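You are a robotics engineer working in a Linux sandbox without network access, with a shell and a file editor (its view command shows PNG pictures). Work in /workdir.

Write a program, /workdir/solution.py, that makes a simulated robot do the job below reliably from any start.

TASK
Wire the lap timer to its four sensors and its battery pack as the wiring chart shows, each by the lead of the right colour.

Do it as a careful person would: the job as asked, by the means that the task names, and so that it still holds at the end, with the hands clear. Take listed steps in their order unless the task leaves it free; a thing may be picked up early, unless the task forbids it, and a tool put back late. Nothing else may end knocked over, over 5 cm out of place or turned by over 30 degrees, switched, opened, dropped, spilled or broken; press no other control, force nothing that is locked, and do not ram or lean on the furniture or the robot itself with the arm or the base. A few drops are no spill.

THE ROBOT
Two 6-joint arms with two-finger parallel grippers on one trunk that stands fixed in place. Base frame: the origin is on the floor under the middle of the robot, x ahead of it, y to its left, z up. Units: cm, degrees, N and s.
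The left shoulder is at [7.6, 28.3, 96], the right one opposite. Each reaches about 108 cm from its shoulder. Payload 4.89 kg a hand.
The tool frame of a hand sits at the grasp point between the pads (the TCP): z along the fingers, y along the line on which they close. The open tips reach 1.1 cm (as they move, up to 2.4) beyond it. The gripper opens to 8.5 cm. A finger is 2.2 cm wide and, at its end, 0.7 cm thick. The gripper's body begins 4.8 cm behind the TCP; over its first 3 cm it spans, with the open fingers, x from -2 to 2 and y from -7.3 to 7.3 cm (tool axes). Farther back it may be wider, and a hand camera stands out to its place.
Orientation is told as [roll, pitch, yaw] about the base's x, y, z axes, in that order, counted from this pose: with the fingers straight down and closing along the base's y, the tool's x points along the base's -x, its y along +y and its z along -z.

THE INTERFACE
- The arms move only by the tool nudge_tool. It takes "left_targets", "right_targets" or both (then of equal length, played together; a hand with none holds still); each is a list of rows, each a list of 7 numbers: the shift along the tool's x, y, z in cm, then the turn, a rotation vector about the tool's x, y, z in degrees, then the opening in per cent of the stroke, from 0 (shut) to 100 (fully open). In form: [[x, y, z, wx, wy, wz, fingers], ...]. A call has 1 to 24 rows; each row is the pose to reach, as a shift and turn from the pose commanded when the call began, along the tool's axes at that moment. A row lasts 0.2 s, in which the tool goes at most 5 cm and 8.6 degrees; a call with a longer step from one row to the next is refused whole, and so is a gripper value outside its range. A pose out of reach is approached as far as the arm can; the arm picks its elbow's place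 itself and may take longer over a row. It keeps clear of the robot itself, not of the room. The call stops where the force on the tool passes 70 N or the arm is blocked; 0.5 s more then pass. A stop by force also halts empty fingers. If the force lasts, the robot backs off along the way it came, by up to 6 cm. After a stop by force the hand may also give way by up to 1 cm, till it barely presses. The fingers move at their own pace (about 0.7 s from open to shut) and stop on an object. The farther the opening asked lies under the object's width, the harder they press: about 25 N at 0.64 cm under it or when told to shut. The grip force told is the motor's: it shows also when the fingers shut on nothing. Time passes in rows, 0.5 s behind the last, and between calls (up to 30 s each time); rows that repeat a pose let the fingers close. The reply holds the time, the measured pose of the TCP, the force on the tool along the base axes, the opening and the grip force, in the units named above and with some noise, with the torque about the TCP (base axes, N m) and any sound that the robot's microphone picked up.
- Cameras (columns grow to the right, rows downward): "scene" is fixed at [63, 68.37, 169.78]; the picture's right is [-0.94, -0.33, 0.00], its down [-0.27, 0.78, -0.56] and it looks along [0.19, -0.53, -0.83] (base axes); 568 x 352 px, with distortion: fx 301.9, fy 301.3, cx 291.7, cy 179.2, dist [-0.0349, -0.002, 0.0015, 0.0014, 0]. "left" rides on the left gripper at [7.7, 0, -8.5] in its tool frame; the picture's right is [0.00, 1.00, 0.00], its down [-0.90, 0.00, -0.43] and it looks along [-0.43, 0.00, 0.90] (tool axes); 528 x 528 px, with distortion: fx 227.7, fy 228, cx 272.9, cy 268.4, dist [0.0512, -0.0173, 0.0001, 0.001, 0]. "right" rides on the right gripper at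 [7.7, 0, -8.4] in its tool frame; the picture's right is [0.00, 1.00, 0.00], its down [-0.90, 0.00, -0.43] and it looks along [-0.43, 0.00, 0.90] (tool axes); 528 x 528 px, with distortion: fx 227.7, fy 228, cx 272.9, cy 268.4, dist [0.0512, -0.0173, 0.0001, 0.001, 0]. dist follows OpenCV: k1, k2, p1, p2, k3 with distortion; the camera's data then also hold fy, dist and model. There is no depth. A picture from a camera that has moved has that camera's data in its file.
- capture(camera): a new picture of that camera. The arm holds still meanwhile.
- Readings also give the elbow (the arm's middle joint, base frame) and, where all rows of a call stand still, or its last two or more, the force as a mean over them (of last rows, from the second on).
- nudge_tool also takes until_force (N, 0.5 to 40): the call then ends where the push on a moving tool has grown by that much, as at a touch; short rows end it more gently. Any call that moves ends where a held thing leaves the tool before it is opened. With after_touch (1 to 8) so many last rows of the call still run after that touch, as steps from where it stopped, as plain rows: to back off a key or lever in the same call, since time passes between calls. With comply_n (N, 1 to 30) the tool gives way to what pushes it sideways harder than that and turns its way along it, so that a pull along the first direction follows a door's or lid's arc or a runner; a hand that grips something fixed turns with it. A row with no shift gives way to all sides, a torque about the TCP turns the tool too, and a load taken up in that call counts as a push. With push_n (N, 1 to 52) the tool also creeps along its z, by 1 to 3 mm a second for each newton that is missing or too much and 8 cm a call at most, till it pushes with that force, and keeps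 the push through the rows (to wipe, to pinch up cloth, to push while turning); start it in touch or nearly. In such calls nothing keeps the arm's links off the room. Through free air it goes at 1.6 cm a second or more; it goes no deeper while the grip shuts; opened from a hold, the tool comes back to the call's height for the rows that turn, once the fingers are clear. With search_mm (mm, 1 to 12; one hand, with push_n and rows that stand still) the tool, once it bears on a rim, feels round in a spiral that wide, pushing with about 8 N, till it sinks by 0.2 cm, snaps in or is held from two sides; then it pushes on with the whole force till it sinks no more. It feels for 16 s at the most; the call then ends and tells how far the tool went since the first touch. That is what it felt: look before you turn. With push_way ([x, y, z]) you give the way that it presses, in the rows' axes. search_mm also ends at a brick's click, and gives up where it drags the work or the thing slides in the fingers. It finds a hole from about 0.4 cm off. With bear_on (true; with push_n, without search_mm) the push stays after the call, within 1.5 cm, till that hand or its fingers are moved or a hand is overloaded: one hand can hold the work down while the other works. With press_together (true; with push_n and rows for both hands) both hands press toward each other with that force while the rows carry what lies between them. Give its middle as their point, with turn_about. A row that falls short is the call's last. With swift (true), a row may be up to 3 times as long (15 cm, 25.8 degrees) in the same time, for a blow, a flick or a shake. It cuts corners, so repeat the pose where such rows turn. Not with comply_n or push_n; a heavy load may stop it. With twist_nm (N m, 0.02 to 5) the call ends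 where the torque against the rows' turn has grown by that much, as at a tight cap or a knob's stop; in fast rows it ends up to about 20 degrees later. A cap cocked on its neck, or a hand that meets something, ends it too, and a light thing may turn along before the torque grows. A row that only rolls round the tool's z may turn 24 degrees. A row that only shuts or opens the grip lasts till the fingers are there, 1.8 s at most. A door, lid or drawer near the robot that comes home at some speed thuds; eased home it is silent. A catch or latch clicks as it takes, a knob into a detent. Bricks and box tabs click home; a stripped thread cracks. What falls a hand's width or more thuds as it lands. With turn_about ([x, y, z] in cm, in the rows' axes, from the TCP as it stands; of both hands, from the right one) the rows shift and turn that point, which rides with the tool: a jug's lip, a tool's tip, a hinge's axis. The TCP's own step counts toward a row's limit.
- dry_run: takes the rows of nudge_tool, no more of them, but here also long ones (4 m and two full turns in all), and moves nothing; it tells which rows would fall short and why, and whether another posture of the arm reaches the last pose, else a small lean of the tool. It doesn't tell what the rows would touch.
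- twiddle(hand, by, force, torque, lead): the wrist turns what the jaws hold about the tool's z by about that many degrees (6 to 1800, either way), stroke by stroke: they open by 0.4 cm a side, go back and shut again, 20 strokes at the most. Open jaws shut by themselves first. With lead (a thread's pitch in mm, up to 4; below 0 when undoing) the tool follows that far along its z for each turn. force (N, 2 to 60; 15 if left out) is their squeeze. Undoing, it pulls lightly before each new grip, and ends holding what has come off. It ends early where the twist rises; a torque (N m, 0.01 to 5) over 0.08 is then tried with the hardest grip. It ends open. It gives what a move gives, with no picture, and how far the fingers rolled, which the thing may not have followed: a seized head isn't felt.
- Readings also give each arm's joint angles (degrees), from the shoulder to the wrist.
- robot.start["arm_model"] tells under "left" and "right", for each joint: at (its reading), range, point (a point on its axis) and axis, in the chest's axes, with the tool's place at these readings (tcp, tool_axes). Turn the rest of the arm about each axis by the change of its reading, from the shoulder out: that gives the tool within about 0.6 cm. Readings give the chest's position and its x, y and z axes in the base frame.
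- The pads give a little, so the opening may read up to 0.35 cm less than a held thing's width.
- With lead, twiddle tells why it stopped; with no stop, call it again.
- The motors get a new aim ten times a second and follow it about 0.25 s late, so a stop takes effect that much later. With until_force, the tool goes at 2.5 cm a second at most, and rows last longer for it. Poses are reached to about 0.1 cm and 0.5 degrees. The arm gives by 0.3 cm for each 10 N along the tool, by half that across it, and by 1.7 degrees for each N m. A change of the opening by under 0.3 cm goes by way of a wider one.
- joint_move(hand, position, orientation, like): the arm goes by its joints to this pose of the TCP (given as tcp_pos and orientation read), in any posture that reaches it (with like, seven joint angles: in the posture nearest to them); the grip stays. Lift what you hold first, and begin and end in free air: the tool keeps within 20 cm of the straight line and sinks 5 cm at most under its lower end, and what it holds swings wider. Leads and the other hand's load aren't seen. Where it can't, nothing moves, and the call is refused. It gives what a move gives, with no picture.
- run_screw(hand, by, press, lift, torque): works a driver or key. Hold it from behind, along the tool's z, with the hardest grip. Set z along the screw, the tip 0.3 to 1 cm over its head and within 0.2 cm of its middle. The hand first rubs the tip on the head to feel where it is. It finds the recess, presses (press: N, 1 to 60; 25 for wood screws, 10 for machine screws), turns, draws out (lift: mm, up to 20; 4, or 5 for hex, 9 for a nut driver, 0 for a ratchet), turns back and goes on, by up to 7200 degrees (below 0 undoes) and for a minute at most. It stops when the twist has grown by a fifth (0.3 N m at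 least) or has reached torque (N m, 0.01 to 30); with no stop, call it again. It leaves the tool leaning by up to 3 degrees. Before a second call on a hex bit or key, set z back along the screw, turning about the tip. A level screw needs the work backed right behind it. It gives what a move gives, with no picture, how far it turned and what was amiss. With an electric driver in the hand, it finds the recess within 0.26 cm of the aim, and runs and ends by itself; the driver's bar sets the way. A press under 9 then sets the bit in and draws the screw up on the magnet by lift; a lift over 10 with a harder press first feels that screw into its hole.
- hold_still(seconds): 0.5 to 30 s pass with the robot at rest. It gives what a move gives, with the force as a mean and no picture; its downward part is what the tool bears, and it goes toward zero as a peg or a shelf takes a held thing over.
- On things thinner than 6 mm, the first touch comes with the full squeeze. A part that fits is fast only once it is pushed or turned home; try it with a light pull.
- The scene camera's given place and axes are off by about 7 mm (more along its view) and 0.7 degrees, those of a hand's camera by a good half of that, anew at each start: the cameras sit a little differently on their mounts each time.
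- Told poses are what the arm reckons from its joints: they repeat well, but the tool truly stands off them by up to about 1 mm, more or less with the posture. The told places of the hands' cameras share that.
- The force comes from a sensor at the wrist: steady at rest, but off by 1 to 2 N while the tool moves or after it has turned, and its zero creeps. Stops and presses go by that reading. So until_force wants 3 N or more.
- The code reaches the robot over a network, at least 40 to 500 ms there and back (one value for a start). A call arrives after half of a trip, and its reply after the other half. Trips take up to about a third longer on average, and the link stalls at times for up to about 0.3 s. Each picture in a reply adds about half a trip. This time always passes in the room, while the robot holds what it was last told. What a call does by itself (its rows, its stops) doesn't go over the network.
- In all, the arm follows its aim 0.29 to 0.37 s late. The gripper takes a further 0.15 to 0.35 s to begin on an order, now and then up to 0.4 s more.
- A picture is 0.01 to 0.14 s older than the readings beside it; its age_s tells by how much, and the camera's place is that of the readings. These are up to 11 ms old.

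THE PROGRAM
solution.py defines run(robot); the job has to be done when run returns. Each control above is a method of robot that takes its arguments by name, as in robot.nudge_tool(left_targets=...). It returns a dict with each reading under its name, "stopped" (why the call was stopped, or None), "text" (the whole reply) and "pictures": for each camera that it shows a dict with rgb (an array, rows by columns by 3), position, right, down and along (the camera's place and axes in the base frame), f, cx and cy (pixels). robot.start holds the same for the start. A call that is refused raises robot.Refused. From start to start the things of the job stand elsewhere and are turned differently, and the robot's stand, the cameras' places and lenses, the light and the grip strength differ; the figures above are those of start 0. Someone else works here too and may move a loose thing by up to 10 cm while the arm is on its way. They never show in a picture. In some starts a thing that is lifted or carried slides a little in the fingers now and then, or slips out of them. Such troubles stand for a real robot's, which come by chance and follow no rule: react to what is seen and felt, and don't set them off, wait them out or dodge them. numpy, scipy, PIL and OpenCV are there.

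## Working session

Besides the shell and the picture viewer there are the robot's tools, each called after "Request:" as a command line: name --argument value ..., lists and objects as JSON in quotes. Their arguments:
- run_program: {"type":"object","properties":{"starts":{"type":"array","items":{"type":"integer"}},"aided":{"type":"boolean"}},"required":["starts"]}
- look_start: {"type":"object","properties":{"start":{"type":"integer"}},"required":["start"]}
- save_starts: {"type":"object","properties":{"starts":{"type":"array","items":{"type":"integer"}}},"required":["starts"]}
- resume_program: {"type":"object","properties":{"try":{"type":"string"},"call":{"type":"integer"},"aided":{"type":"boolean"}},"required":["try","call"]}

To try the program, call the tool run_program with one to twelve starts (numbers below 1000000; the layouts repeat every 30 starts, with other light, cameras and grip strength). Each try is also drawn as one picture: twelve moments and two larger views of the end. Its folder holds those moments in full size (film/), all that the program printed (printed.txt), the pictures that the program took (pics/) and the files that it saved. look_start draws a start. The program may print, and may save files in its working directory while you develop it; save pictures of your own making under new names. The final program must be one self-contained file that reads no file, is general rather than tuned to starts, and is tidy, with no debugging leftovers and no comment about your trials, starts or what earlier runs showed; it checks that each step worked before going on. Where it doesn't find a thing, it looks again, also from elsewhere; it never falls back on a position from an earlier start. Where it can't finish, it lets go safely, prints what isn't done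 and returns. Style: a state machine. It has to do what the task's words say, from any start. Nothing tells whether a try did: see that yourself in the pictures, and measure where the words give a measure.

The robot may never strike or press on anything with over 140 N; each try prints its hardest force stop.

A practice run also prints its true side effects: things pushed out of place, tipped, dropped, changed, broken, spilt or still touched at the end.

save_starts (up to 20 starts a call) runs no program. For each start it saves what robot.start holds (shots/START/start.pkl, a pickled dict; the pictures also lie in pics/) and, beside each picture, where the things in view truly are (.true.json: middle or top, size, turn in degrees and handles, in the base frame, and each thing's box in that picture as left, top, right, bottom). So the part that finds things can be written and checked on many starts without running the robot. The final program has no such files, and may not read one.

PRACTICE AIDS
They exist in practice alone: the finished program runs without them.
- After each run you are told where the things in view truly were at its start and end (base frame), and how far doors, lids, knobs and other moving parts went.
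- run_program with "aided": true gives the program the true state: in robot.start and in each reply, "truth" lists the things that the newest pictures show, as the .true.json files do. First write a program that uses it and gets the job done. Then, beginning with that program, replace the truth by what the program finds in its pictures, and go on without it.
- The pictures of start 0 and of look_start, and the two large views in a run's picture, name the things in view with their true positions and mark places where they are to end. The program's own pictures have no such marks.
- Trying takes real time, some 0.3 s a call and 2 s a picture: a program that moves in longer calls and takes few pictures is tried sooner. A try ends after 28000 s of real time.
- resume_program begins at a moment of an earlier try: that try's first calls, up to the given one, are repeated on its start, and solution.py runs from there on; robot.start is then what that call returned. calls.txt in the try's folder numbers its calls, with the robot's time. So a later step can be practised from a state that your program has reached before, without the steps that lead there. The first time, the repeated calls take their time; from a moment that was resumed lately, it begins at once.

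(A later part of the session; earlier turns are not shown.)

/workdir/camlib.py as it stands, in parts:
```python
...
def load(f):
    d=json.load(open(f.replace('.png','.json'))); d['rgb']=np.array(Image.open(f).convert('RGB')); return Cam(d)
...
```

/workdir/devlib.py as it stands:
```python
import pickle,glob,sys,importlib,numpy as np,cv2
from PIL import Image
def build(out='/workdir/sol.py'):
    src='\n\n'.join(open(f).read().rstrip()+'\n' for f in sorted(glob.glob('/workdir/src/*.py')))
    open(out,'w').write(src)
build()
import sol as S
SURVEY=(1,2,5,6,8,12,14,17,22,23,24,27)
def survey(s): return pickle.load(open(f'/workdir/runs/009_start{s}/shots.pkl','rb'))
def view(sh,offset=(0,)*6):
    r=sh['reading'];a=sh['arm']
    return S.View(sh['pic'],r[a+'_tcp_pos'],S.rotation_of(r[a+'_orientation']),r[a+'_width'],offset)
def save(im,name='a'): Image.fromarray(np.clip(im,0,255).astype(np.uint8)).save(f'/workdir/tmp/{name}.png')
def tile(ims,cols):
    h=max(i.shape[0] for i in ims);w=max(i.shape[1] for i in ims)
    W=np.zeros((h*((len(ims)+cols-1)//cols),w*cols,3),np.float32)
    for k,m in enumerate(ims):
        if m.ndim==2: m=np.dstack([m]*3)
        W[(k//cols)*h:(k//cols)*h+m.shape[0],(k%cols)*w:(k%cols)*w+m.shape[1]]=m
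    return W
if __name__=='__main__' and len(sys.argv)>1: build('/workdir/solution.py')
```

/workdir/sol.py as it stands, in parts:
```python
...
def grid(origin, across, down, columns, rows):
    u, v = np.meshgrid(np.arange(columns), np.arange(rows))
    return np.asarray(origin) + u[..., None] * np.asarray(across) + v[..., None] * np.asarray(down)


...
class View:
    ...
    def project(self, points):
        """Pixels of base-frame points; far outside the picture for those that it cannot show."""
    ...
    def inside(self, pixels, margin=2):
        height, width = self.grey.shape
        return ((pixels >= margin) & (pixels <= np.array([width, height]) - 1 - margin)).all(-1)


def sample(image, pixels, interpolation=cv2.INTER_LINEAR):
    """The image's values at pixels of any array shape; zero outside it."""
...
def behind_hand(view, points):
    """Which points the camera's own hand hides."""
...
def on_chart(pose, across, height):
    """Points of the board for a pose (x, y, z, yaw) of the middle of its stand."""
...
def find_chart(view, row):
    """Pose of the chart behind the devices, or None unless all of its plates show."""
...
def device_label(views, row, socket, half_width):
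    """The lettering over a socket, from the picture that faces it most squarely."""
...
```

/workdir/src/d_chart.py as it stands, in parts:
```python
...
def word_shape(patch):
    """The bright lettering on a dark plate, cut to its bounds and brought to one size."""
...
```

```bash
cd /workdir && cat src/c_row.py src/d_chart.py
```

```text
# ---------------------------------------------------------------- the row of devices

PORTS, BOXES = 5, 5
PORT_PITCH, SOCKET_HEIGHT, HOLE_RADIUS = 3.4, 3.55, 0.28


@dataclass
class Row:
    """The sockets of the timer (port 1 first) and of the boxes, all in one upright plane."""
    ports: np.ndarray
    boxes: np.ndarray
    yaw: float

    @property
    def inward(self):
        return heading(self.yaw)

    @property
    def leftward(self):
        return heading(self.yaw + 90)

    @property
    def table(self):
        return float(self.ports[:, 2].mean() - SOCKET_HEIGHT)

    @property
    def sockets(self):
        return np.vstack([self.ports, self.boxes])

    def local(self, points):
        """Depth behind the fronts, distance left of the middle port and height over the table."""
        offset = np.asarray(points) - self.ports[PORTS // 2]
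        return np.stack([offset @ self.inward, offset @ self.leftward, offset[..., 2] + SOCKET_HEIGHT], -1)

    def point(self, depth, side, height):
        return self.ports[PORTS // 2] + depth * self.inward + side * self.leftward + (height - SOCKET_HEIGHT) * UP


def dark_spots(view, radius):
    """Pixels and contrasts of small spots that are darker than all of a ring round them."""
    level = np.log(cv2.GaussianBlur(view.grey, (0, 0), 0.8) + 10)
    size = level.shape[::-1]
    ring = np.min([cv2.warpAffine(level, np.float32([[1, 0, radius * np.cos(a)], [0, 1, radius * np.sin(a)]]), size)
                   for a in np.arange(12) * np.pi / 6], axis=0)
    contrast = ring - level
    rows, columns = np.nonzero((contrast == ndimage.maximum_filter(contrast, 5)) & (contrast > 0.12))
    order = np.argsort(-contrast[rows, columns])[:90]
    spots = []
    for v, u in zip(rows[order], columns[order]):
        weight = np.maximum(contrast[v - 2:v + 3, u - 2:u + 3], 0)
        spots.append(np.array([u, v]) - 2 + np.array(ndimage.center_of_mass(weight))[::-1])
    return np.array(spots).reshape(-1, 2), contrast[rows[order], columns[order]]


def find_row(view):
    """The ten sockets in a picture of the whole row, or None."""
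    spots, contrast = dark_spots(view, 3.8)
    if len(spots) < PORTS + BOXES:
        return None
    rays = view.rays(spots)
    below = rays[:, 2] < -0.2
    flat, contrast = rays[below] / -rays[below, 2:], contrast[below]
    best, best_score = None, 0.0
    for first, last in itertools.permutations(range(len(flat)), 2):
        span = flat[first] - flat[last]
        drop = (PORTS - 1) * PORT_PITCH / np.linalg.norm(span)
        if abs(wrap(yaw_of(span) - 90)) > 25 or not 10 < drop < 36:
            continue
        points = view.position + flat * drop
        row = Row(np.linspace(points[first], points[last], PORTS), np.zeros((0, 3)), yaw_of(span) - 90)
        gaps = np.linalg.norm(points[None] - row.ports[:, None], axis=2)
        if gaps.min(axis=1).max() > 0.3:
            continue
        depth, side, _ = row.local(points).T
        boxes = []
        for index in np.argsort(-contrast):
            in_line = abs(depth[index]) < 0.7 and 11 < abs(side[index]) < 45
            if in_line and all(abs(side[index] - side[other]) > 4.5 for other in boxes):
                boxes.append(index)
        score = contrast[gaps.argmin(axis=1)].sum() + contrast[boxes[:BOXES]].sum()
        if len(boxes) >= BOXES and score > best_score:
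            row.boxes = points[sorted(boxes[:BOXES], key=lambda index: -side[index])]
            best, best_score = row, score
    return best


def see_hole(view, row, guess, reach=0.7):
    """Where a picture shows the hole near guess in the plane of the fronts, or None."""
    step = 0.03
    half = int((reach + 0.65) / step)
    points = grid(guess + half * step * (row.leftward + UP), -step * row.leftward, -step * UP, 2 * half + 1, 2 * half + 1)
    pixels = view.project(points)
    if not view.inside(pixels).all():
        return None
    patch = sample(view.grey, pixels, cv2.INTER_CUBIC)
    arm = int(0.52 / step)
    distance = np.hypot(*np.mgrid[-arm:arm + 1, -arm:arm + 1]) * step
    pattern = (1 / (1 + np.exp((HOLE_RADIUS - distance) / 0.04))).astype(np.float32)
    match = cv2.matchTemplate(patch, pattern, cv2.TM_CCOEFF_NORMED, mask=(distance < 0.52).astype(np.float32))
    _, score, _, (u, v) = cv2.minMaxLoc(np.nan_to_num(match, posinf=0.0, neginf=0.0))
    window = patch[v:v + 2 * arm + 1, u:u + 2 * arm + 1]
    deep = window[distance < 0.15].mean() < 0.85 * window[(distance > 0.4) & (distance < 0.52)].mean()
    return points[v + arm, u + arm] if score > 0.8 and deep else None


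def refine_row(row, views):
    """The row fitted to the holes in near pictures; None unless each hole shows in one of them."""
    for reach in (0.9, 0.5):
        sights = [(index, view, see_hole(view, row, socket, reach))
                  for view in views for index, socket in enumerate(row.sockets)]
        sights = [(index, view, view.project(hole)) for index, view, hole in sights if hole is not None]
        if len({index for index, _, _ in sights}) < PORTS + BOXES:
            return None

        def model(values):
            middle, yaw, sides = values[:3], values[3], values[4:]
            ports = PORT_PITCH * (PORTS // 2 - np.arange(PORTS))
            return Row(middle + np.outer(ports, heading(yaw + 90)), middle + np.outer(sides, heading(yaw + 90)), yaw)

        def misfit(values):
            sockets = model(values).sockets
            return np.concatenate([view.project(sockets[index]) - pixel for index, view, pixel in sights])

        start = np.r_[row.ports[PORTS // 2], row.yaw, row.local(row.boxes)[:, 1]]
        row = model(optimize.least_squares(misfit, start, loss="soft_l1").x)
    return row
# ---------------------------------------------------------------- the wiring chart

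CHART_SIZE, CHART_LEAN, CHART_FOOT = (19.3, 42.0, 36.5), 30.0, 10.5
CHART_LINES = 2.72 + 4.435 * np.arange(PORTS)[::-1]
NUMBER_PLATE, NAME_PLATE, PLATE_HEIGHT = (-17.6, -12.6), (6.05, 19.35), 3.55


def on_chart(pose, across, height):
    """Points of the board for a pose (x, y, z, yaw) of the middle of its stand."""
    pose = np.asarray(pose, float)
    turn, lean = np.radians(pose[..., 3, None]), np.radians(CHART_LEAN)
    depth = height * np.sin(lean) - CHART_SIZE[0] / 2
    x = pose[..., 0, None] + depth * np.cos(turn) + across * np.sin(turn)
    y = pose[..., 1, None] + depth * np.sin(turn) - across * np.cos(turn)
    return np.stack([x, y, pose[..., 2, None] + CHART_FOOT + height * np.cos(lean) + 0 * x], -1)


def plate_outlines(gap):
    """Pairs of board points, just inside and just outside the edges of the dark plates."""
    inner, outer = [], []
    for line, (left, right) in itertools.product(CHART_LINES, (NUMBER_PLATE, NAME_PLATE)):
        for across, side in itertools.product((left + 0.6, right - 0.6), (-1, 1)):
            inner.append((across, line + side * (PLATE_HEIGHT / 2 - gap)))
            outer.append((across, line + side * (PLATE_HEIGHT / 2 + gap)))
        for edge, side in ((left, -1), (right, 1)):
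            inner.append((edge - side * gap, line + 1.0))
            outer.append((edge + side * gap, line + 1.0))
    return np.array(inner).T, np.array(outer).T


def find_chart(view, row):
    """Pose of the chart behind the devices, or None unless all of its plates show."""
    level = np.log(cv2.GaussianBlur(view.rgb.max(axis=2), (0, 0), 0.8) + 5)

    def contrast(poses, gap):
        inner, outer = (view.project(on_chart(poses, *points)) for points in plate_outlines(gap))
        steps = np.clip(sample(level, outer) - sample(level, inner), -0.8, 0.8)
        return steps * (view.inside(inner) & view.inside(outer))

    best = []
    for yaw in row.yaw + np.arange(-36.0, 36.1, 3.0):
        places = grid(row.point(10, -34, 0), 0.8 * row.inward, 0.8 * row.leftward, 50, 86).reshape(-1, 3)
        poses = np.c_[places, np.full(len(places), yaw)]
        scores = contrast(poses, 0.42).mean(axis=1)
        best.append((scores.max(), poses[scores.argmax()]))
    fits = [optimize.minimize(lambda pose: -contrast(pose, 0.25).mean(), start, method="Nelder-Mead", options={
        "initial_simplex": start + np.vstack([np.zeros(4), np.diag([0.5, 0.5, 0.3, 2.0])]), "xatol": 0.02})
        for _, start in sorted(best, key=lambda pair: -pair[0])[:4]]
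    pose = min(fits, key=lambda fit: fit.fun).x
    plates = contrast(pose, 0.4).reshape(2 * PORTS, -1)
    return pose if np.median(plates, axis=1).min() > 0.25 and plates.min() > 0.05 else None


def word_shape(patch):
    """The bright lettering on a dark plate, cut to its bounds and brought to one size."""
    ink = np.clip((patch - np.percentile(patch, 15)) / (np.percentile(patch, 98) - np.percentile(patch, 15)), 0, 1)
    columns = np.nonzero(np.percentile(ink, 92, axis=0) > 0.5)[0]
    rows = np.nonzero(np.percentile(ink, 92, axis=1) > 0.5)[0]
    if len(columns) < 2 or len(rows) < 2:
        return np.zeros(96 * 16)
    word = cv2.resize(ink[rows[0]:rows[-1] + 1, columns[0]:columns[-1] + 1], (96, 16), interpolation=cv2.INTER_AREA)
    word = cv2.GaussianBlur(word, (0, 0), 1.6)
    word -= word.mean(axis=1, keepdims=True)
    return unit(word.ravel())


def match_words(printed, labels):
    """For each printed word the index of the label that reads the same, or None unless that is clear."""
    likeness = np.array([word_shape(p) for p in printed]) @ np.array([word_shape(p) for p in labels]).T
    ranked = sorted(((likeness[np.arange(len(order)), order].sum(), order)
                     for order in itertools.permutations(range(len(labels)))), reverse=True)
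    (best, order), (second, _) = ranked[:2]
    return order if best > 0.55 * len(order) and best - second > 0.15 else None


def device_label(views, row, socket, half_width):
    """The lettering over a socket, from the picture that faces it most squarely."""
    points = grid(socket + half_width * row.leftward + 2.87 * UP, -0.03 * row.leftward, -0.03 * UP,
                  int(2 * half_width / 0.03), 44)
    clear = [view for view in views if view.inside(view.project(points)).all() and not behind_hand(view, points).any()]
    if not clear:
        return None
    view = min(clear, key=lambda view: np.linalg.norm(view.position - socket))
    return sample(view.grey, view.project(points), cv2.INTER_CUBIC)


def bar_colour(view, pose, line):
    across = np.r_[np.linspace(-11.5, -7.5, 12), np.linspace(2.5, 5.0, 8)]
    bar = np.median(sample(view.rgb, view.project(on_chart(pose, across, line - 0.57))), axis=0)
    paper = np.median(sample(view.rgb, view.project(on_chart(pose, across, line + 1.0))), axis=0)
    inks = {"red": (0.8, 0.3, 0.3), "green": (0.3, 0.65, 0.4), "blue": (0.3, 0.45, 0.8),
            "yellow": (0.95, 0.8, 0.3), "white": (1.0, 1.0, 1.0)}
    return max(inks, key=lambda name: unit(np.array(inks[name])) @ unit(bar / paper))


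def read_chart(view, pose, near_views, row):
    """For each colour its two sockets (indices into row.sockets), or None if anything is unclear."""
    def plates(left, right):
        across, height = np.meshgrid(np.arange(left + 0.4, right - 0.4, 0.07), np.arange(1.42, -1.42, -0.07))
        return [sample(view.grey, view.project(on_chart(pose, across.ravel(), line + height.ravel())),
                       cv2.INTER_CUBIC).reshape(across.shape) for line in CHART_LINES]

    numbers = [device_label(near_views, row, socket, 1.0) for socket in row.ports]
    names = [device_label(near_views, row, socket, 2.33) for socket in row.boxes]
    if any(label is None for label in numbers + names):
        return None
    ports, boxes = match_words(plates(*NUMBER_PLATE), numbers), match_words(plates(*NAME_PLATE), names)
    colours = [bar_colour(view, pose, line) for line in CHART_LINES]
    if ports is None or boxes is None or len(set(colours)) < PORTS:
        return None
    return {colour: (port, PORTS + box) for colour, port, box in zip(colours, ports, boxes)}
```

```bash
cd /workdir && cat survey.py t_row.py mont.py base.py && ls runs/009_start1 runs/009_start1/pics && python3 - <<'E'
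from devlib import *
d=survey(1)
print(d.keys())
for sh in d['shots']:
    print(sh['tag'],sh['arm'],sh['reading'][sh['arm']+'_tcp_pos'],sh['reading'][sh['arm']+'_orientation'])
import pprint
pprint.pprint(d['shots'][0]['truth'])
E
```

```text
import numpy as np, pickle, time
from scipy.spatial.transform import Rotation as Rot
R0=np.diag([-1.,1.,-1.])
def rpy(r,p,y): return Rot.from_euler('xyz',[r,p,y],degrees=True).as_matrix()@R0
def tool(tilt,yaw): return rpy(0,-tilt,yaw)
def run(robot):
    t0=time.time()
    cmd={a:(np.array(robot.start[a+'_tcp_pos']),rpy(*robot.start[a+'_orientation'])) for a in ('left','right')}
    shots=[]; log=[]
    def go(**goals):
        ds={a:(cmd[a][1].T@(np.array(g[:3])-cmd[a][0]),Rot.from_matrix(cmd[a][1].T@tool(*g[3:])).as_rotvec(degrees=True)) for a,g in goals.items()}
        n=int(max(max(np.ceil(np.linalg.norm(d)/4.5),np.ceil(np.linalg.norm(w)/8)) for d,w in ds.values()))
        r=robot.nudge_tool(**{a+'_targets':[[*map(float,d*k/n),*map(float,w*k/n),100] for k in list(range(1,n+1))+[n]] for a,(d,w) in ds.items()})
        for a,g in goals.items():
            cmd[a]=(np.array(g[:3],float),tool(*g[3:])); log.append((a,g,r[a+'_tcp_pos'],r[a+'_orientation'],r['stopped']))
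        return r
    def cap(a,r,tag):
        c=robot.capture(camera=a); shots.append(dict(tag=tag,arm=a,reading={k:v for k,v in r.items() if k not in('pictures','truth')},pic=c['pictures'][a],truth=c.get('truth')))
    r=go(left=(85,38,98,0,0),right=(85,-38,98,0,0)); cap('left',r,'near'); cap('right',r,'near')
    r=go(left=(94,38,95,22,0),right=(94,-38,95,22,0)); cap('left',r,'far'); cap('right',r,'far')
    r=go(left=(70,30,100,40,0),right=(60,-45,100,20,0))
    r=go(left=(72,0,108,75,0)); cap('left',r,'chart')
    r=go(left=(66,0,94,40,0)); cap('left',r,'row')
    for y in (-12,2,16):
        r=go(left=(72,y,84,38,0)); cap('left',r,'holes')
    r=go(left=(62,45,95,20,0),right=(66,-20,94,38,0))
    r=go(right=(72,-12,84,38,0)); cap('right',r,'holes')
    pickle.dump(dict(shots=shots,log=log,start={k:v for k,v in robot.start.items() if k!='pictures'}),open('shots.pkl','wb'))
    print('wall',round(time.time()-t0))
from devlib import *
np.set_printoptions(linewidth=200,precision=2,suppress=True)
out={}
for s in SURVEY:
    sh=survey(s)['shots']; off={}
    for a in ('left','right'):
        o=[S.camera_mount(view(x)) for x in sh if x['arm']==a]
        g=np.array([x for x in o if x is not None]); off[a]=np.median(g,0) if len(g) else np.zeros(6)
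        print(a[0],''.join('x' if x is not None else '.' for x in o),off[a][3:],end=' ')
    V=[view(x,off[x['arm']]) for x in sh]
    r=S.find_row(V[5]) or S.find_row(V[6])
    if r is None: print(s,'no row'); out[s]=(off,S.Row(np.array([[82,-11+3.4*k,77.55] for k in (2,1,0,-1,-2)]),np.array([[82,-11+k,77.55] for k in (19,12.5,-13.5,-20,-26.5)]),0)); continue
    q=S.refine_row(r,V[6:9])
    if q is None: print(s,'no refine',r.ports[2],r.local(r.boxes)[:,1]); continue
    h=S.see_hole(V[9],q,q.boxes[3])
    print(s,q.ports[2],round(q.yaw,1),None if h is None else h-q.boxes[3])
    out[s]=(off,q)
pickle.dump(out,open('tmp/rows.pkl','wb'))
import sys
from PIL import Image
def mont(files,out,cols=3,rot=True,scale=1,crop=None):
    ims=[Image.open(f).convert('RGB') for f in files]
    if crop: ims=[i.crop(crop) for i in ims]
    if rot: ims=[i.rotate(180) for i in ims]
    if scale!=1: ims=[i.resize((int(i.width*scale),int(i.height*scale)),Image.LANCZOS) for i in ims]
    w=max(i.width for i in ims);h=max(i.height for i in ims)
    cols=min(cols,len(ims))
    W=Image.new('RGB',(w*cols,h*((len(ims)+cols-1)//cols)))
    for k,m in enumerate(ims): W.paste(m,((k%cols)*w,(k//cols)*h))
    W.save(out)
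if __name__=='__main__':
    mont(sys.argv[3:],'tmp/m.png',cols=int(sys.argv[1]),scale=float(sys.argv[2]))
import numpy as np, cv2, pickle, time
from scipy.spatial.transform import Rotation as Rot
R0=np.diag([-1.,1.,-1.])
def rpy(r,p,y): return Rot.from_euler('xyz',[r,p,y],degrees=True).as_matrix()@R0
def tool(tilt,yaw): return rpy(0,-tilt,yaw)
class Arm:
    def __init__(s,robot,name):
        s.robot=robot; s.name=name; s.grip=100; s.take(robot.start)
    def take(s,r):
        s.last=r; s.p=np.array(r[s.name+'_tcp_pos'],float); s.R=rpy(*r[s.name+'_orientation']); s.width=r[s.name+'_width']; s.f=np.array(r[s.name+'_ft_force'])
    def rows(s,p,R,grip,step=4.0,ang=7.0):
        d=s.R.T@(np.asarray(p,float)-s.p); w=Rot.from_matrix(s.R.T@R).as_rotvec(degrees=True)
        n=int(max(1,np.ceil(np.linalg.norm(d)/step),np.ceil(np.linalg.norm(w)/ang)))
        return [[*map(float,d*k/n),*map(float,w*k/n),float(grip)] for k in range(1,n+1)]
    def move(s,p,R=None,grip=None,step=4.0,hold=0,**kw):
        R=s.R if R is None else R
        if grip is not None: s.grip=grip
        while True:
            rows=s.rows(p,R,s.grip,step)
            more=len(rows)+hold>24
            rows=rows[:20] if more else rows+[rows[-1]]*hold
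            t=time.time()
            r=s.robot.nudge_tool(**{s.name+'_targets':rows},**kw); s.take(r)
            print('move',s.name,np.round(p,2),'->',s.p,r[s.name+'_orientation'],'w',s.width,'f',s.f,'stop',r['stopped'],'pics',list(r.get('pictures',{})),'t',r['time'],'wall %.1f'%(time.time()-t))
            if not more or r['stopped']: return r
runs/009_start1:
calls.txt
film
film.png
pics
printed.txt
shots.pkl
solution.py

runs/009_start1/pics:
000_left.json
000_left.png
000_right.json
000_right.png
000_scene.json
000_scene.png
002_left.json
002_left.png
003_right.json
003_right.png
006_left.json
006_left.png
007_right.json
007_right.png
011_left.json
011_left.png
013_left.json
013_left.png
015_left.json
015_left.png
018_left.json
018_left.png
020_left.json
020_left.png
024_right.json
024_right.png
dict_keys(['shots', 'log', 'start'])
near left [85.0, 38.01, 97.98] [0.0, 0.1, 0.1]
near right [85.05, -38.02, 97.92] [0.0, 0.1, 0.0]
far left [94.0, 38.06, 95.05] [0.0, -22.0, 0.1]
far right [93.98, -37.94, 95.04] [0.1, -21.9, 0.0]
chart left [71.95, 0.07, 108.02] [-0.3, -74.7, 0.6]
row left [65.96, 0.02, 93.94] [0.0, -40.3, 0.2]
holes left [72.01, -11.94, 83.92] [-0.1, -38.0, 0.0]
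holes left [71.96, 2.04, 83.95] [-0.2, -38.1, 0.1]
holes left [71.95, 16.03, 83.94] [-0.2, -38.1, 0.1]
holes right [71.97, -12.01, 83.95] [0.2, -38.0, -0.2]
[{'centre': [91.2, -45.8, 74.4],
  'corners': [[83.7, -40.1, 74.2],
              [82.1, -44.2, 74.2],
              [100.5, -53.2, 74.7],
              [102.9, -47.9, 74.7]],
  'name': 'blue lead',
  'top_z': 74.8},
 {'centre': [104.9, -48.7, 74.7],
  'foot_top_z': [74.0, 75.5],
  'name': 'blue plug',
  'size': [1.4, 1.4, 4.8],
  'tilt': 89,
  'yaw': -111.0},
 {'centre': [102.6, -54.0, 74.7],
  'foot_top_z': [73.9, 75.5],
  'name': 'blue plug',
  'size': [1.4, 1.4, 4.8],
  'tilt': 89,
  'yaw': -111.0},
 {'centre': [72.8, 29.8, 74.3],
  'corners': [[84.3, 32.5, 74.7],
              [63.8, 32.4, 74.2],
              [63.5, 27.8, 74.2],
              [84.3, 26.8, 74.7]],
  'name': 'red lead',
  'top_z': 74.7},
 {'centre': [86.5, 32.5, 74.7],
  'foot_top_z': [73.9, 75.4],
  'name': 'red plug',
  'size': [1.4, 1.4, 4.8],
  'tilt': 90,
  'yaw': -90.0},
 {'centre': [86.5, 26.8, 74.7],
  'foot_top_z': [74.0, 75.4],
  'name': 'red plug',
  'size': [1.4, 1.4, 4.8],
  'tilt': 90,
  'yaw': -90.0},
 {'centre': [96.3, 44.3, 74.3],
  'corners': [[89.0, 50.9, 74.2],
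              [87.0, 47.3, 74.2],
              [104.6, 35.8, 74.7],
              [107.6, 40.8, 74.7]],
  'name': 'white lead',
  'top_z': 74.7},
 {'centre': [109.5, 39.6, 74.7],
  'foot_top_z': [74.0, 75.4],
  'name': 'white plug',
  'size': [1.4, 1.4, 4.8],
  'tilt': 90,
  'yaw': -121.0},
 {'centre': [106.5, 34.7, 74.7],
  'foot_top_z': [74.0, 75.4],
  'name': 'white plug',
  'size': [1.4, 1.4, 4.8],
  'tilt': 90,
  'yaw': -121.0},
 {'centre': [94.5, 28.0, 74.5],
  'corners': [[85.8, 33.6, 75.5],
              [84.7, 31.2, 74.9],
              [103.2, 20.2, 74.6],
              [106.3, 25.1, 74.6]],
  'name': 'green lead',
  'top_z': 75.5},
 {'centre': [108.1, 23.9, 74.6],
  'foot_top_z': [73.7, 75.6],
  'name': 'green plug',
  'size': [1.4, 1.4, 4.8],
  'tilt': 90,
  'yaw': -123.0},
 {'centre': [93.5, -48.6, 74.3],
  'corners': [[100.8, -39.3, 74.7],
              [84.9, -52.6, 74.2],
              [87.5, -55.7, 74.2],
              [104.6, -44.1, 74.7]],
  'name': 'yellow lead',
  'top_z': 74.7},
 {'centre': [102.7, -38.1, 74.7],
  'foot_top_z': [73.9, 75.5],
  'name': 'yellow plug',
  'size': [1.4, 1.4, 4.8],
  'tilt': 90,
  'yaw': -57.0},
 {'centre': [106.3, -42.8, 74.7],
  'foot_top_z': [74.0, 75.4],
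  'name': 'yellow plug',
  'size': [1.4, 1.4, 4.8],
  'tilt': 90,
  'yaw': -53.0},
 {'centre': [103.1, -11.6, 92.3],
  'foot_top_z': [74.0, 110.5],
  'name': 'wiring chart',
  'size': [42.0, 19.3, 36.5],
  'tilt': 0,
  'yaw': -73.0}]
```

View /workdir/start0/pics/000_scene.png

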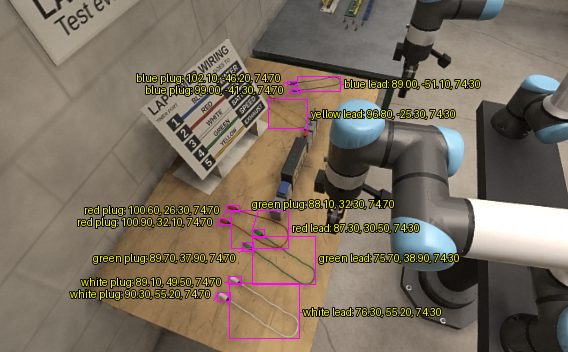

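```bash
cd /workdir && python3 - <<'E'
from devlib import *
ims=[]
for s in (1,2,5,6):
    sh=survey(s)['shots']
    for k in (0,2,1):
        ims.append(np.rot90(sh[k]['pic']['rgb'],2).astype(np.float32))
save(tile(ims,3))
E
```

```text
(no output)
```

View /workdir/tmp/a.png

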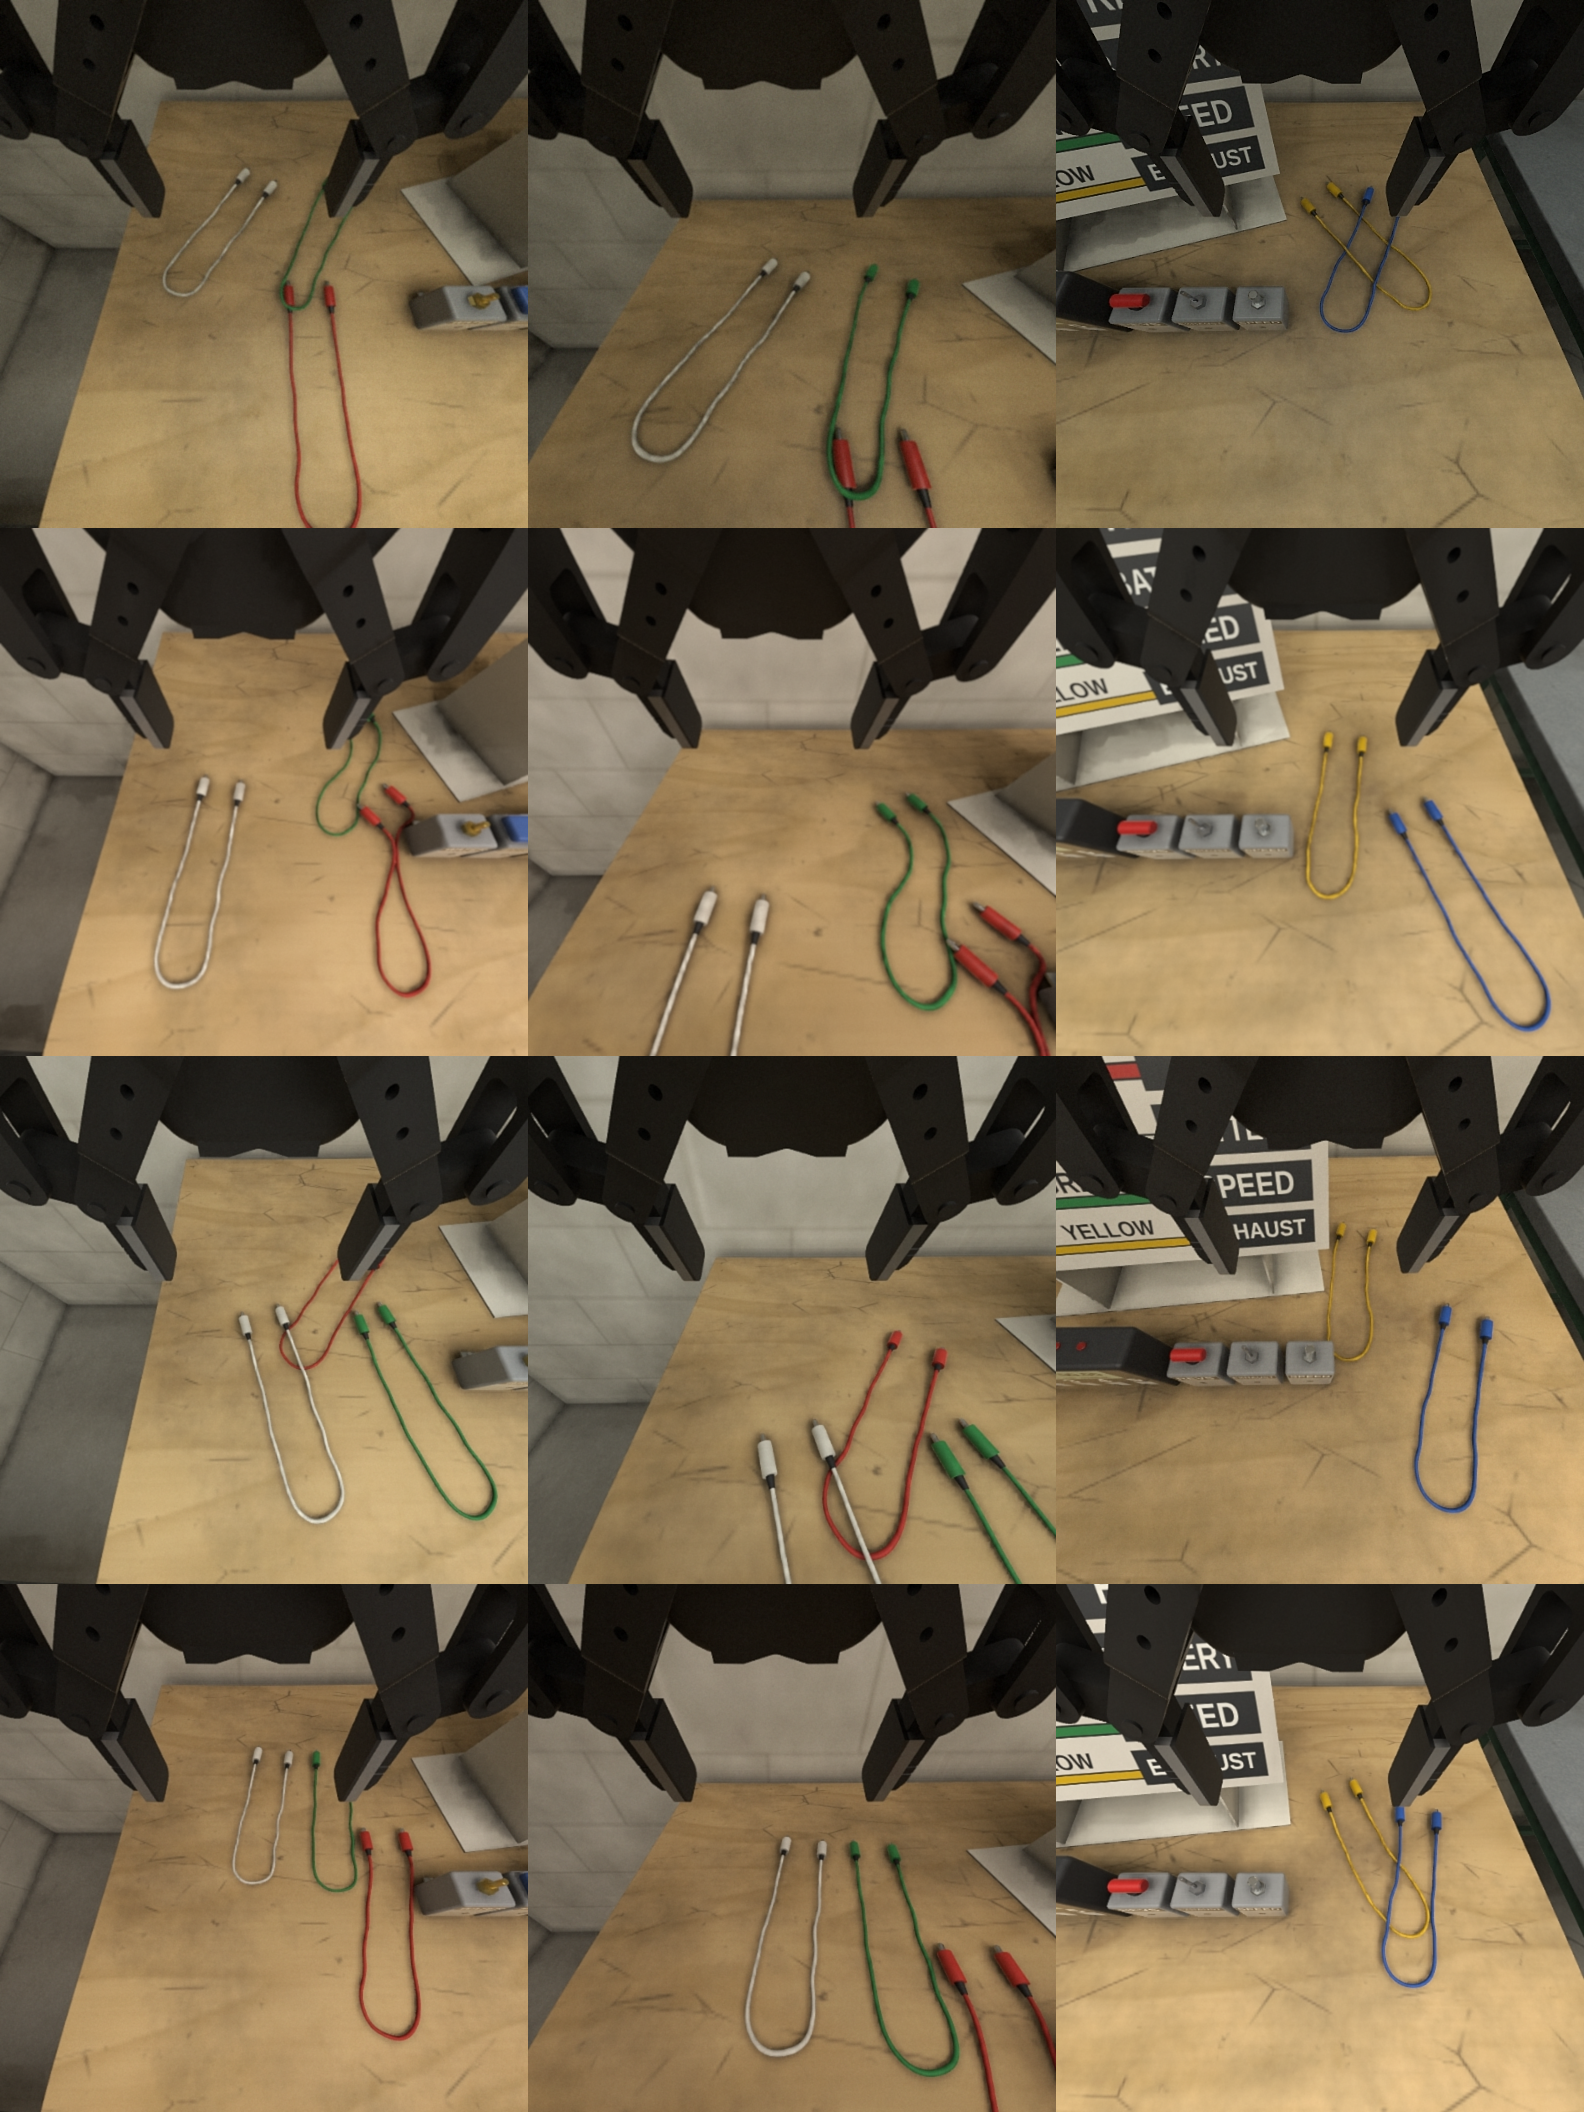

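```bash
cd /workdir && cat > t_chart.py <<'E'
from devlib import *
import os
rows=pickle.load(open('tmp/rows.pkl','rb'))
cache={}
if os.path.exists('tmp/patches.pkl'): cache=pickle.load(open('tmp/patches.pkl','rb'))
for s in SURVEY:
    if s in cache: continue
    sh=survey(s)['shots']; off,row=rows[s]
    V=[view(x,off[x['arm']]) for x in sh]
    pose=S.find_chart(V[4],row)
    if pose is None: print(s,'none'); continue
    v=V[4]
    def plates(left,right):
        across, height = np.meshgrid(np.arange(left + 0.4, right - 0.4, 0.07), np.arange(1.42, -1.42, -0.07))
        return [S.sample(v.grey, v.project(S.on_chart(pose, across.ravel(), line + height.ravel())),cv2.INTER_CUBIC).reshape(across.shape) for line in S.CHART_LINES]
    cache[s]=(plates(*S.NUMBER_PLATE),[S.device_label(V[5:9],row,k,1.0) for k in row.ports],plates(*S.NAME_PLATE),[S.device_label(V[5:9],row,k,2.33) for k in row.boxes])
pickle.dump(cache,open('tmp/patches.pkl','wb'))
ims=[]
for s,(a,b,c,d) in cache.items():
    for p in a+b:
        p=(p-p.min())/(p.max()-p.min())*255
        ims.append(cv2.resize(p,(132,88)))
save(tile(ims,10))
E
python3 t_chart.py
```

```text
5 none
```

View /workdir/tmp/a.png

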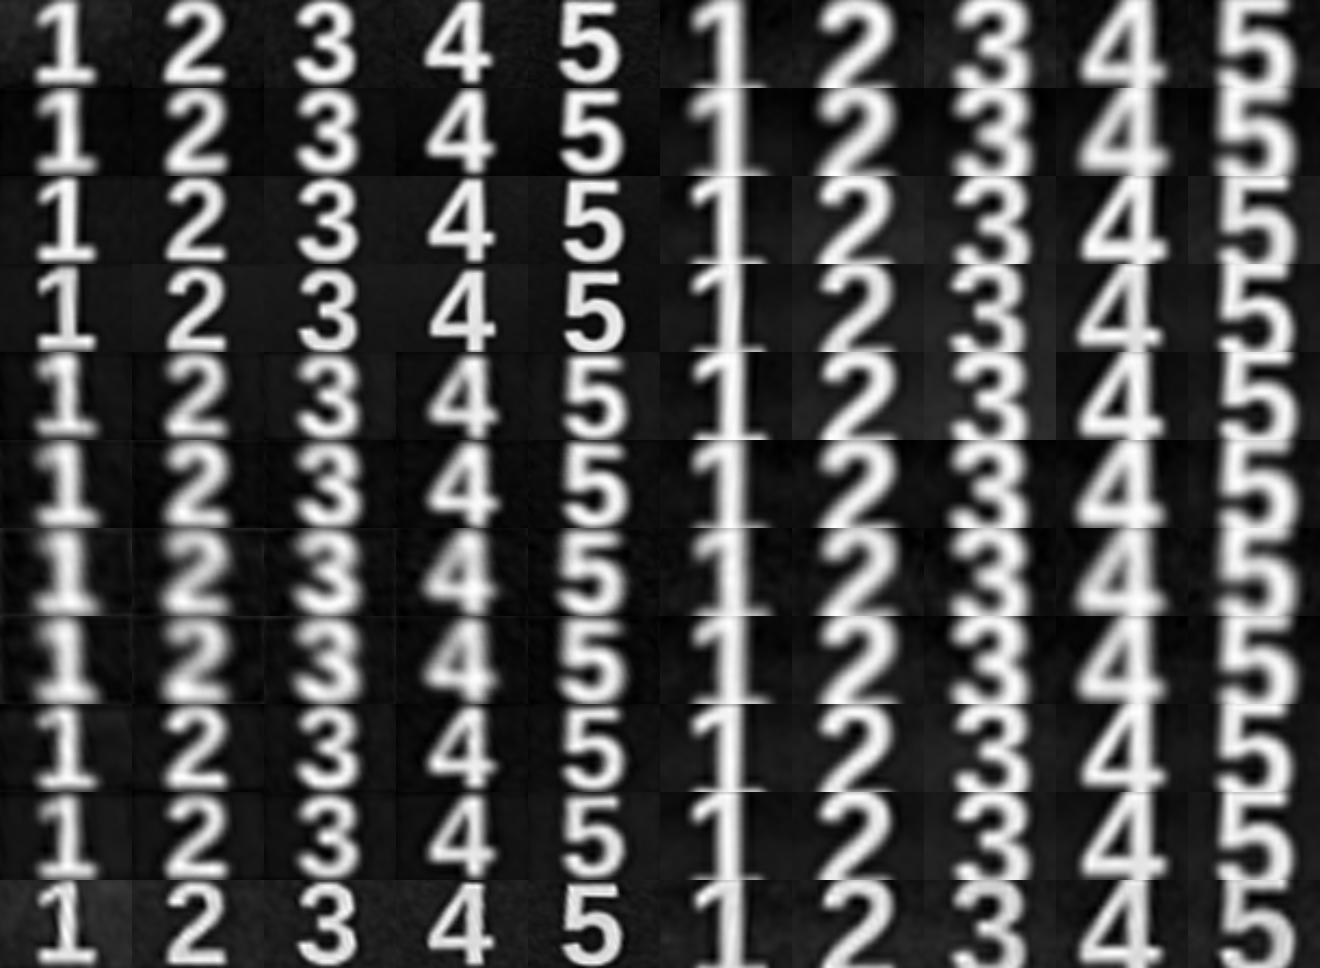

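```bash
cd /workdir && python3 - <<'E'
import re
s=open('src/d_chart.py').read()
s=s.replace('''def device_label(views, row, socket, half_width):
    """The lettering over a socket, from the picture that faces it most squarely."""
    points = grid(socket + half_width * row.leftward + 2.87 * UP, -0.03 * row.leftward, -0.03 * UP,
                  int(2 * half_width / 0.03), 44)''','''def device_label(views, row, socket, half_width, low, high):
    """The lettering over a socket, from the nearest picture that shows it."""
    points = grid(socket + half_width * row.leftward + high * UP, -0.03 * row.leftward, -0.03 * UP,
                  int(2 * half_width / 0.03), int((high - low) / 0.03))''')
s=s.replace("socket, 1.0) for","socket, 1.0, 1.15, 3.2) for").replace("socket, 2.33) for","socket, 2.33, 1.55, 2.87) for")
s=s.replace("np.arange(1.42, -1.42, -0.07)","np.arange(1.5, -1.5, -0.07)")
open('src/d_chart.py','w').write(s)
s=open('t_chart.py').read()
s=s.replace("k,1.0)","k,1.0,1.15,3.2)").replace("k,2.33)","k,2.33,1.55,2.87)").replace("1.42, -1.42","1.5,-1.5")
s+='''
for s,(a,b,c,d) in cache.items():
    o=[]
    for p,l in ((a,b),(c,d)):
        L=np.array([S.word_shape(x) for x in p])@np.array([S.word_shape(x) for x in l]).T
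        import itertools
        r=sorted(((L[np.arange(5),k].sum(),k) for k in itertools.permutations(range(5))),reverse=True)
        o.append((r[0][1],round(r[0][0],2),round(r[0][0]-r[1][0],2)))
    print(s,*o)
'''
open('t_chart.py','w').write(s)
E
rm tmp/patches.pkl; python3 t_chart.py
```

```text
5 none
1 ((0, 1, 2, 3, 4), np.float32(4.92), np.float32(0.85)) ((0, 2, 1, 4, 3), np.float32(4.68), np.float32(1.5))
2 ((0, 1, 2, 3, 4), np.float32(4.88), np.float32(0.79)) ((0, 2, 1, 4, 3), np.float32(4.48), np.float32(1.49))
6 ((0, 1, 2, 3, 4), np.float32(4.95), np.float32(0.94)) ((0, 2, 1, 4, 3), np.float32(4.67), np.float32(1.43))
8 ((0, 1, 2, 3, 4), np.float32(4.93), np.float32(0.93)) ((0, 2, 1, 4, 3), np.float32(4.66), np.float32(1.4))
12 ((0, 1, 2, 3, 4), np.float32(4.91), np.float32(0.86)) ((0, 2, 1, 4, 3), np.float32(4.42), np.float32(1.29))
14 ((0, 1, 2, 3, 4), np.float32(4.89), np.float32(0.81)) ((0, 2, 1, 4, 3), np.float32(4.46), np.float32(1.36))
17 ((0, 1, 2, 3, 4), np.float32(4.73), np.float32(0.63)) ((0, 2, 1, 4, 3), np.float32(4.62), np.float32(1.43))
22 ((0, 1, 2, 3, 4), np.float32(4.77), np.float32(0.66)) ((0, 2, 1, 4, 3), np.float32(4.51), np.float32(1.25))
23 ((0, 1, 2, 3, 4), np.float32(4.89), np.float32(0.93)) ((0, 2, 1, 4, 3), np.float32(4.77), np.float32(1.56))
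24 ((0, 1, 2, 3, 4), np.float32(4.9), np.float32(0.91)) ((0, 2, 1, 4, 3), np.float32(4.77), np.float32(1.54))
27 ((0, 1, 2, 3, 4), np.float32(4.85), np.float32(0.87)) ((0, 2, 1, 4, 3), np.float32(4.45), np.float32(1.23))
```

View /workdir/tmp/a.png

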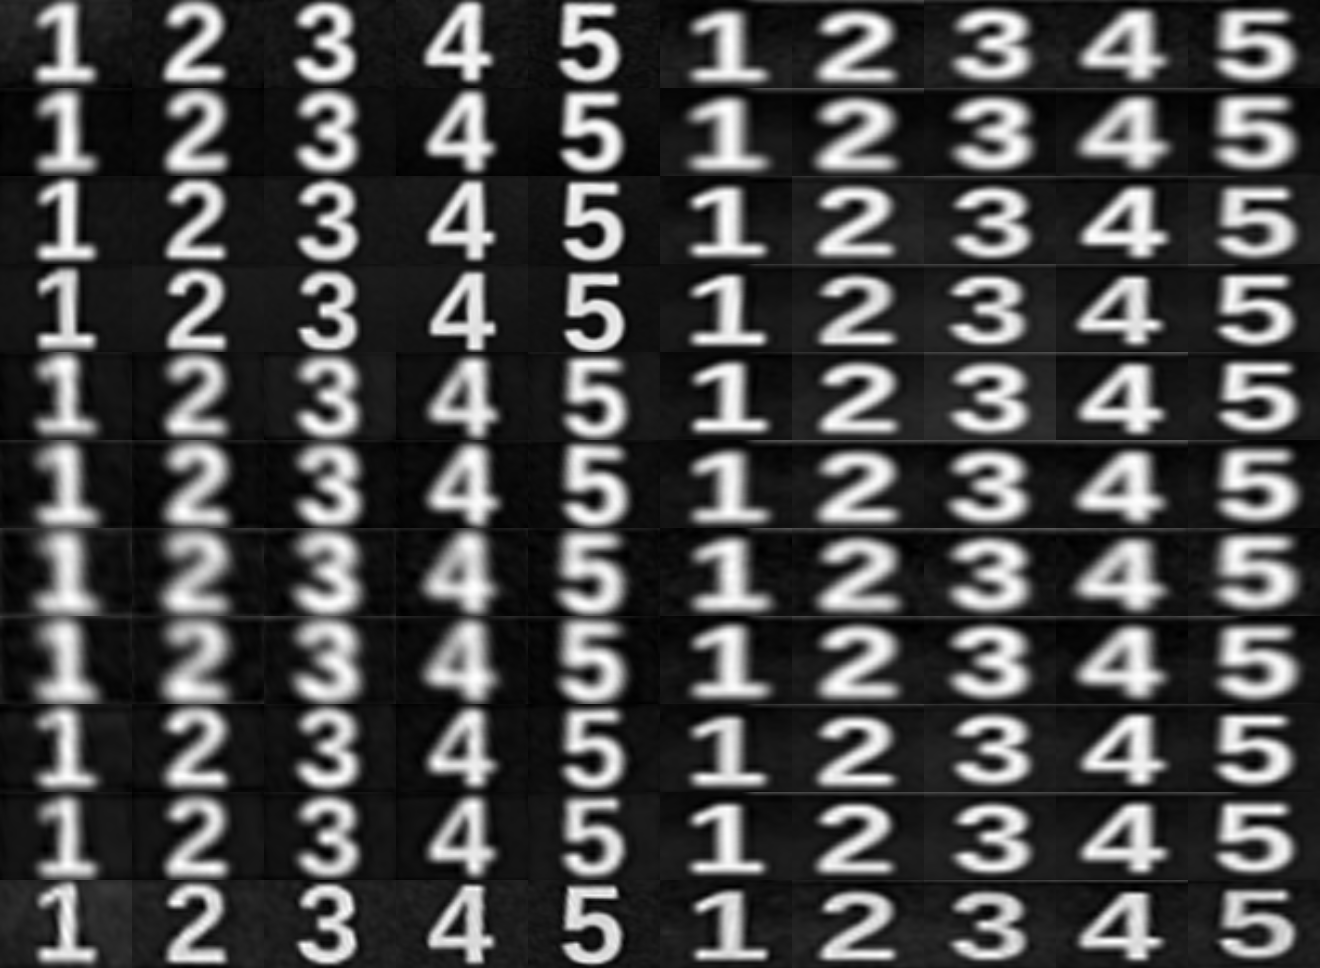

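```bash
cd /workdir && sed -i 's/1.0, 1.15, 3.2)/1.0, 1.15, 3.1)/' src/d_chart.py && cat > t_col.py <<'E'
from devlib import *
np.set_printoptions(linewidth=200,precision=2,suppress=True)
rows=pickle.load(open('tmp/rows.pkl','rb'))
def feat(rgb):
    l=np.log(rgb+8); return np.stack([l[...,0]-l[...,1],l[...,1]-l[...,2],l[...,1]],-1)
out={c:[] for c in S.COLOURS}; wood=[]
for s in SURVEY:
    sh=survey(s)['shots']; off,row=rows[s]
    for x in sh[:4]:
        v=view(x,off[x['arm']]); sg=1 if x['arm']=='left' else -1
        P=S.grid((66,sg*28,74),(1,0,0),(0,sg,0),50,28).reshape(-1,3); px=v.project(P); ok=v.inside(px)&~S.behind_hand(v,P)
        w=S.sample(v.rgb,px[ok]); F=feat(w); m=np.median(F,0)
        wood.append(np.r_[m,np.percentile(F-m,10,axis=0),np.percentile(F-m,90,axis=0),np.median(w,0)])
        for t in x['truth']:
            if 'plug' in t['name']:
                c=np.array(t['centre']); p=v.project(c[None])
                if v.inside(p,5).all() and not S.behind_hand(v,c[None]).any():
                    out[t['name'].split()[0]].append(feat(S.sample(v.rgb,p)[0])-m)
print(np.array(wood)[::3])
for c in out:
    a=np.array(out[c]); print(c,len(a),np.percentile(a,[3,15,50,85,97],axis=0).T)
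E
python3 t_col.py
```

```text
[[  0.17   0.37   4.73  -0.03  -0.04  -0.16   0.02   0.03   0.31 127.71 105.18  70.17]
 [  0.16   0.35   4.59  -0.13  -0.22  -0.29   0.02   0.04   0.14 106.3   90.59  62.53]
 [  0.2    0.37   4.93  -0.01  -0.02  -0.1    0.01   0.02   0.11 160.02 129.78  86.51]
 [  0.18   0.37   4.91  -0.14  -0.27  -0.31   0.03   0.04   0.2  155.62 127.91  86.9 ]
 [  0.2    0.37   4.88  -0.02  -0.03  -0.14   0.02   0.02   0.18 153.83 123.93  83.5 ]
 [  0.19   0.36   4.98  -0.14  -0.25  -0.21   0.02   0.03   0.21 166.38 136.98  93.11]
 [  0.23   0.39   4.73  -0.03  -0.02  -0.14   0.01   0.02   0.2  134.92 105.12  68.25]
 [  0.2    0.33   4.66  -0.02  -0.04  -0.21   0.02   0.03   0.21 121.64  97.35  67.46]
 [  0.16   0.33   4.81  -0.03  -0.04  -0.17   0.02   0.03   0.34 137.07 115.22  80.45]
 [  0.21   0.33   4.69  -0.02  -0.05  -0.19   0.01   0.03   0.09 126.17 100.78  70.14]
 [  0.23   0.42   4.86  -0.04  -0.04  -0.14   0.02   0.04   0.1  155.21 121.29  76.99]
 [  0.19   0.35   4.95  -0.02  -0.05  -0.24   0.02   0.05   0.27 163.02 132.82  91.38]
 [  0.22   0.35   4.67  -0.02  -0.02  -0.15   0.01   0.02   0.3  125.58  99.11  67.78]
 [  0.2    0.34   4.64  -0.03  -0.12  -0.26   0.01   0.02   0.12 119.    95.81  66.05]
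 [  0.24   0.39   4.65  -0.01  -0.02  -0.14   0.01   0.02   0.1  124.67  96.23  62.45]
 [  0.18   0.32   4.94  -0.03  -0.05  -0.19   0.02   0.05   0.3  161.44 132.04  92.88]]
red 46 [[ 0.69  0.75  0.83  0.9   0.91]
 [-0.25 -0.22 -0.19 -0.16 -0.14]
 [-0.98 -0.94 -0.78 -0.65 -0.53]]
green 42 [[-0.91 -0.9  -0.87 -0.84 -0.8 ]
 [ 0.19  0.2   0.22  0.24  0.25]
 [-0.31 -0.26 -0.2  -0.12 -0.02]]
blue 46 [[-0.66 -0.64 -0.6  -0.56 -0.5 ]
 [-0.91 -0.89 -0.85 -0.83 -0.82]
 [-0.66 -0.62 -0.52 -0.43 -0.4 ]]
yellow 48 [[ 0.04  0.05  0.06  0.08  0.08]
 [ 0.94  1.    1.1   1.17  1.21]
 [-0.08 -0.02  0.08  0.15  0.17]]
white 48 [[-0.16 -0.15 -0.14 -0.13 -0.13]
 [-0.27 -0.27 -0.25 -0.23 -0.22]
 [ 0.16  0.22  0.29  0.35  0.4 ]]
```

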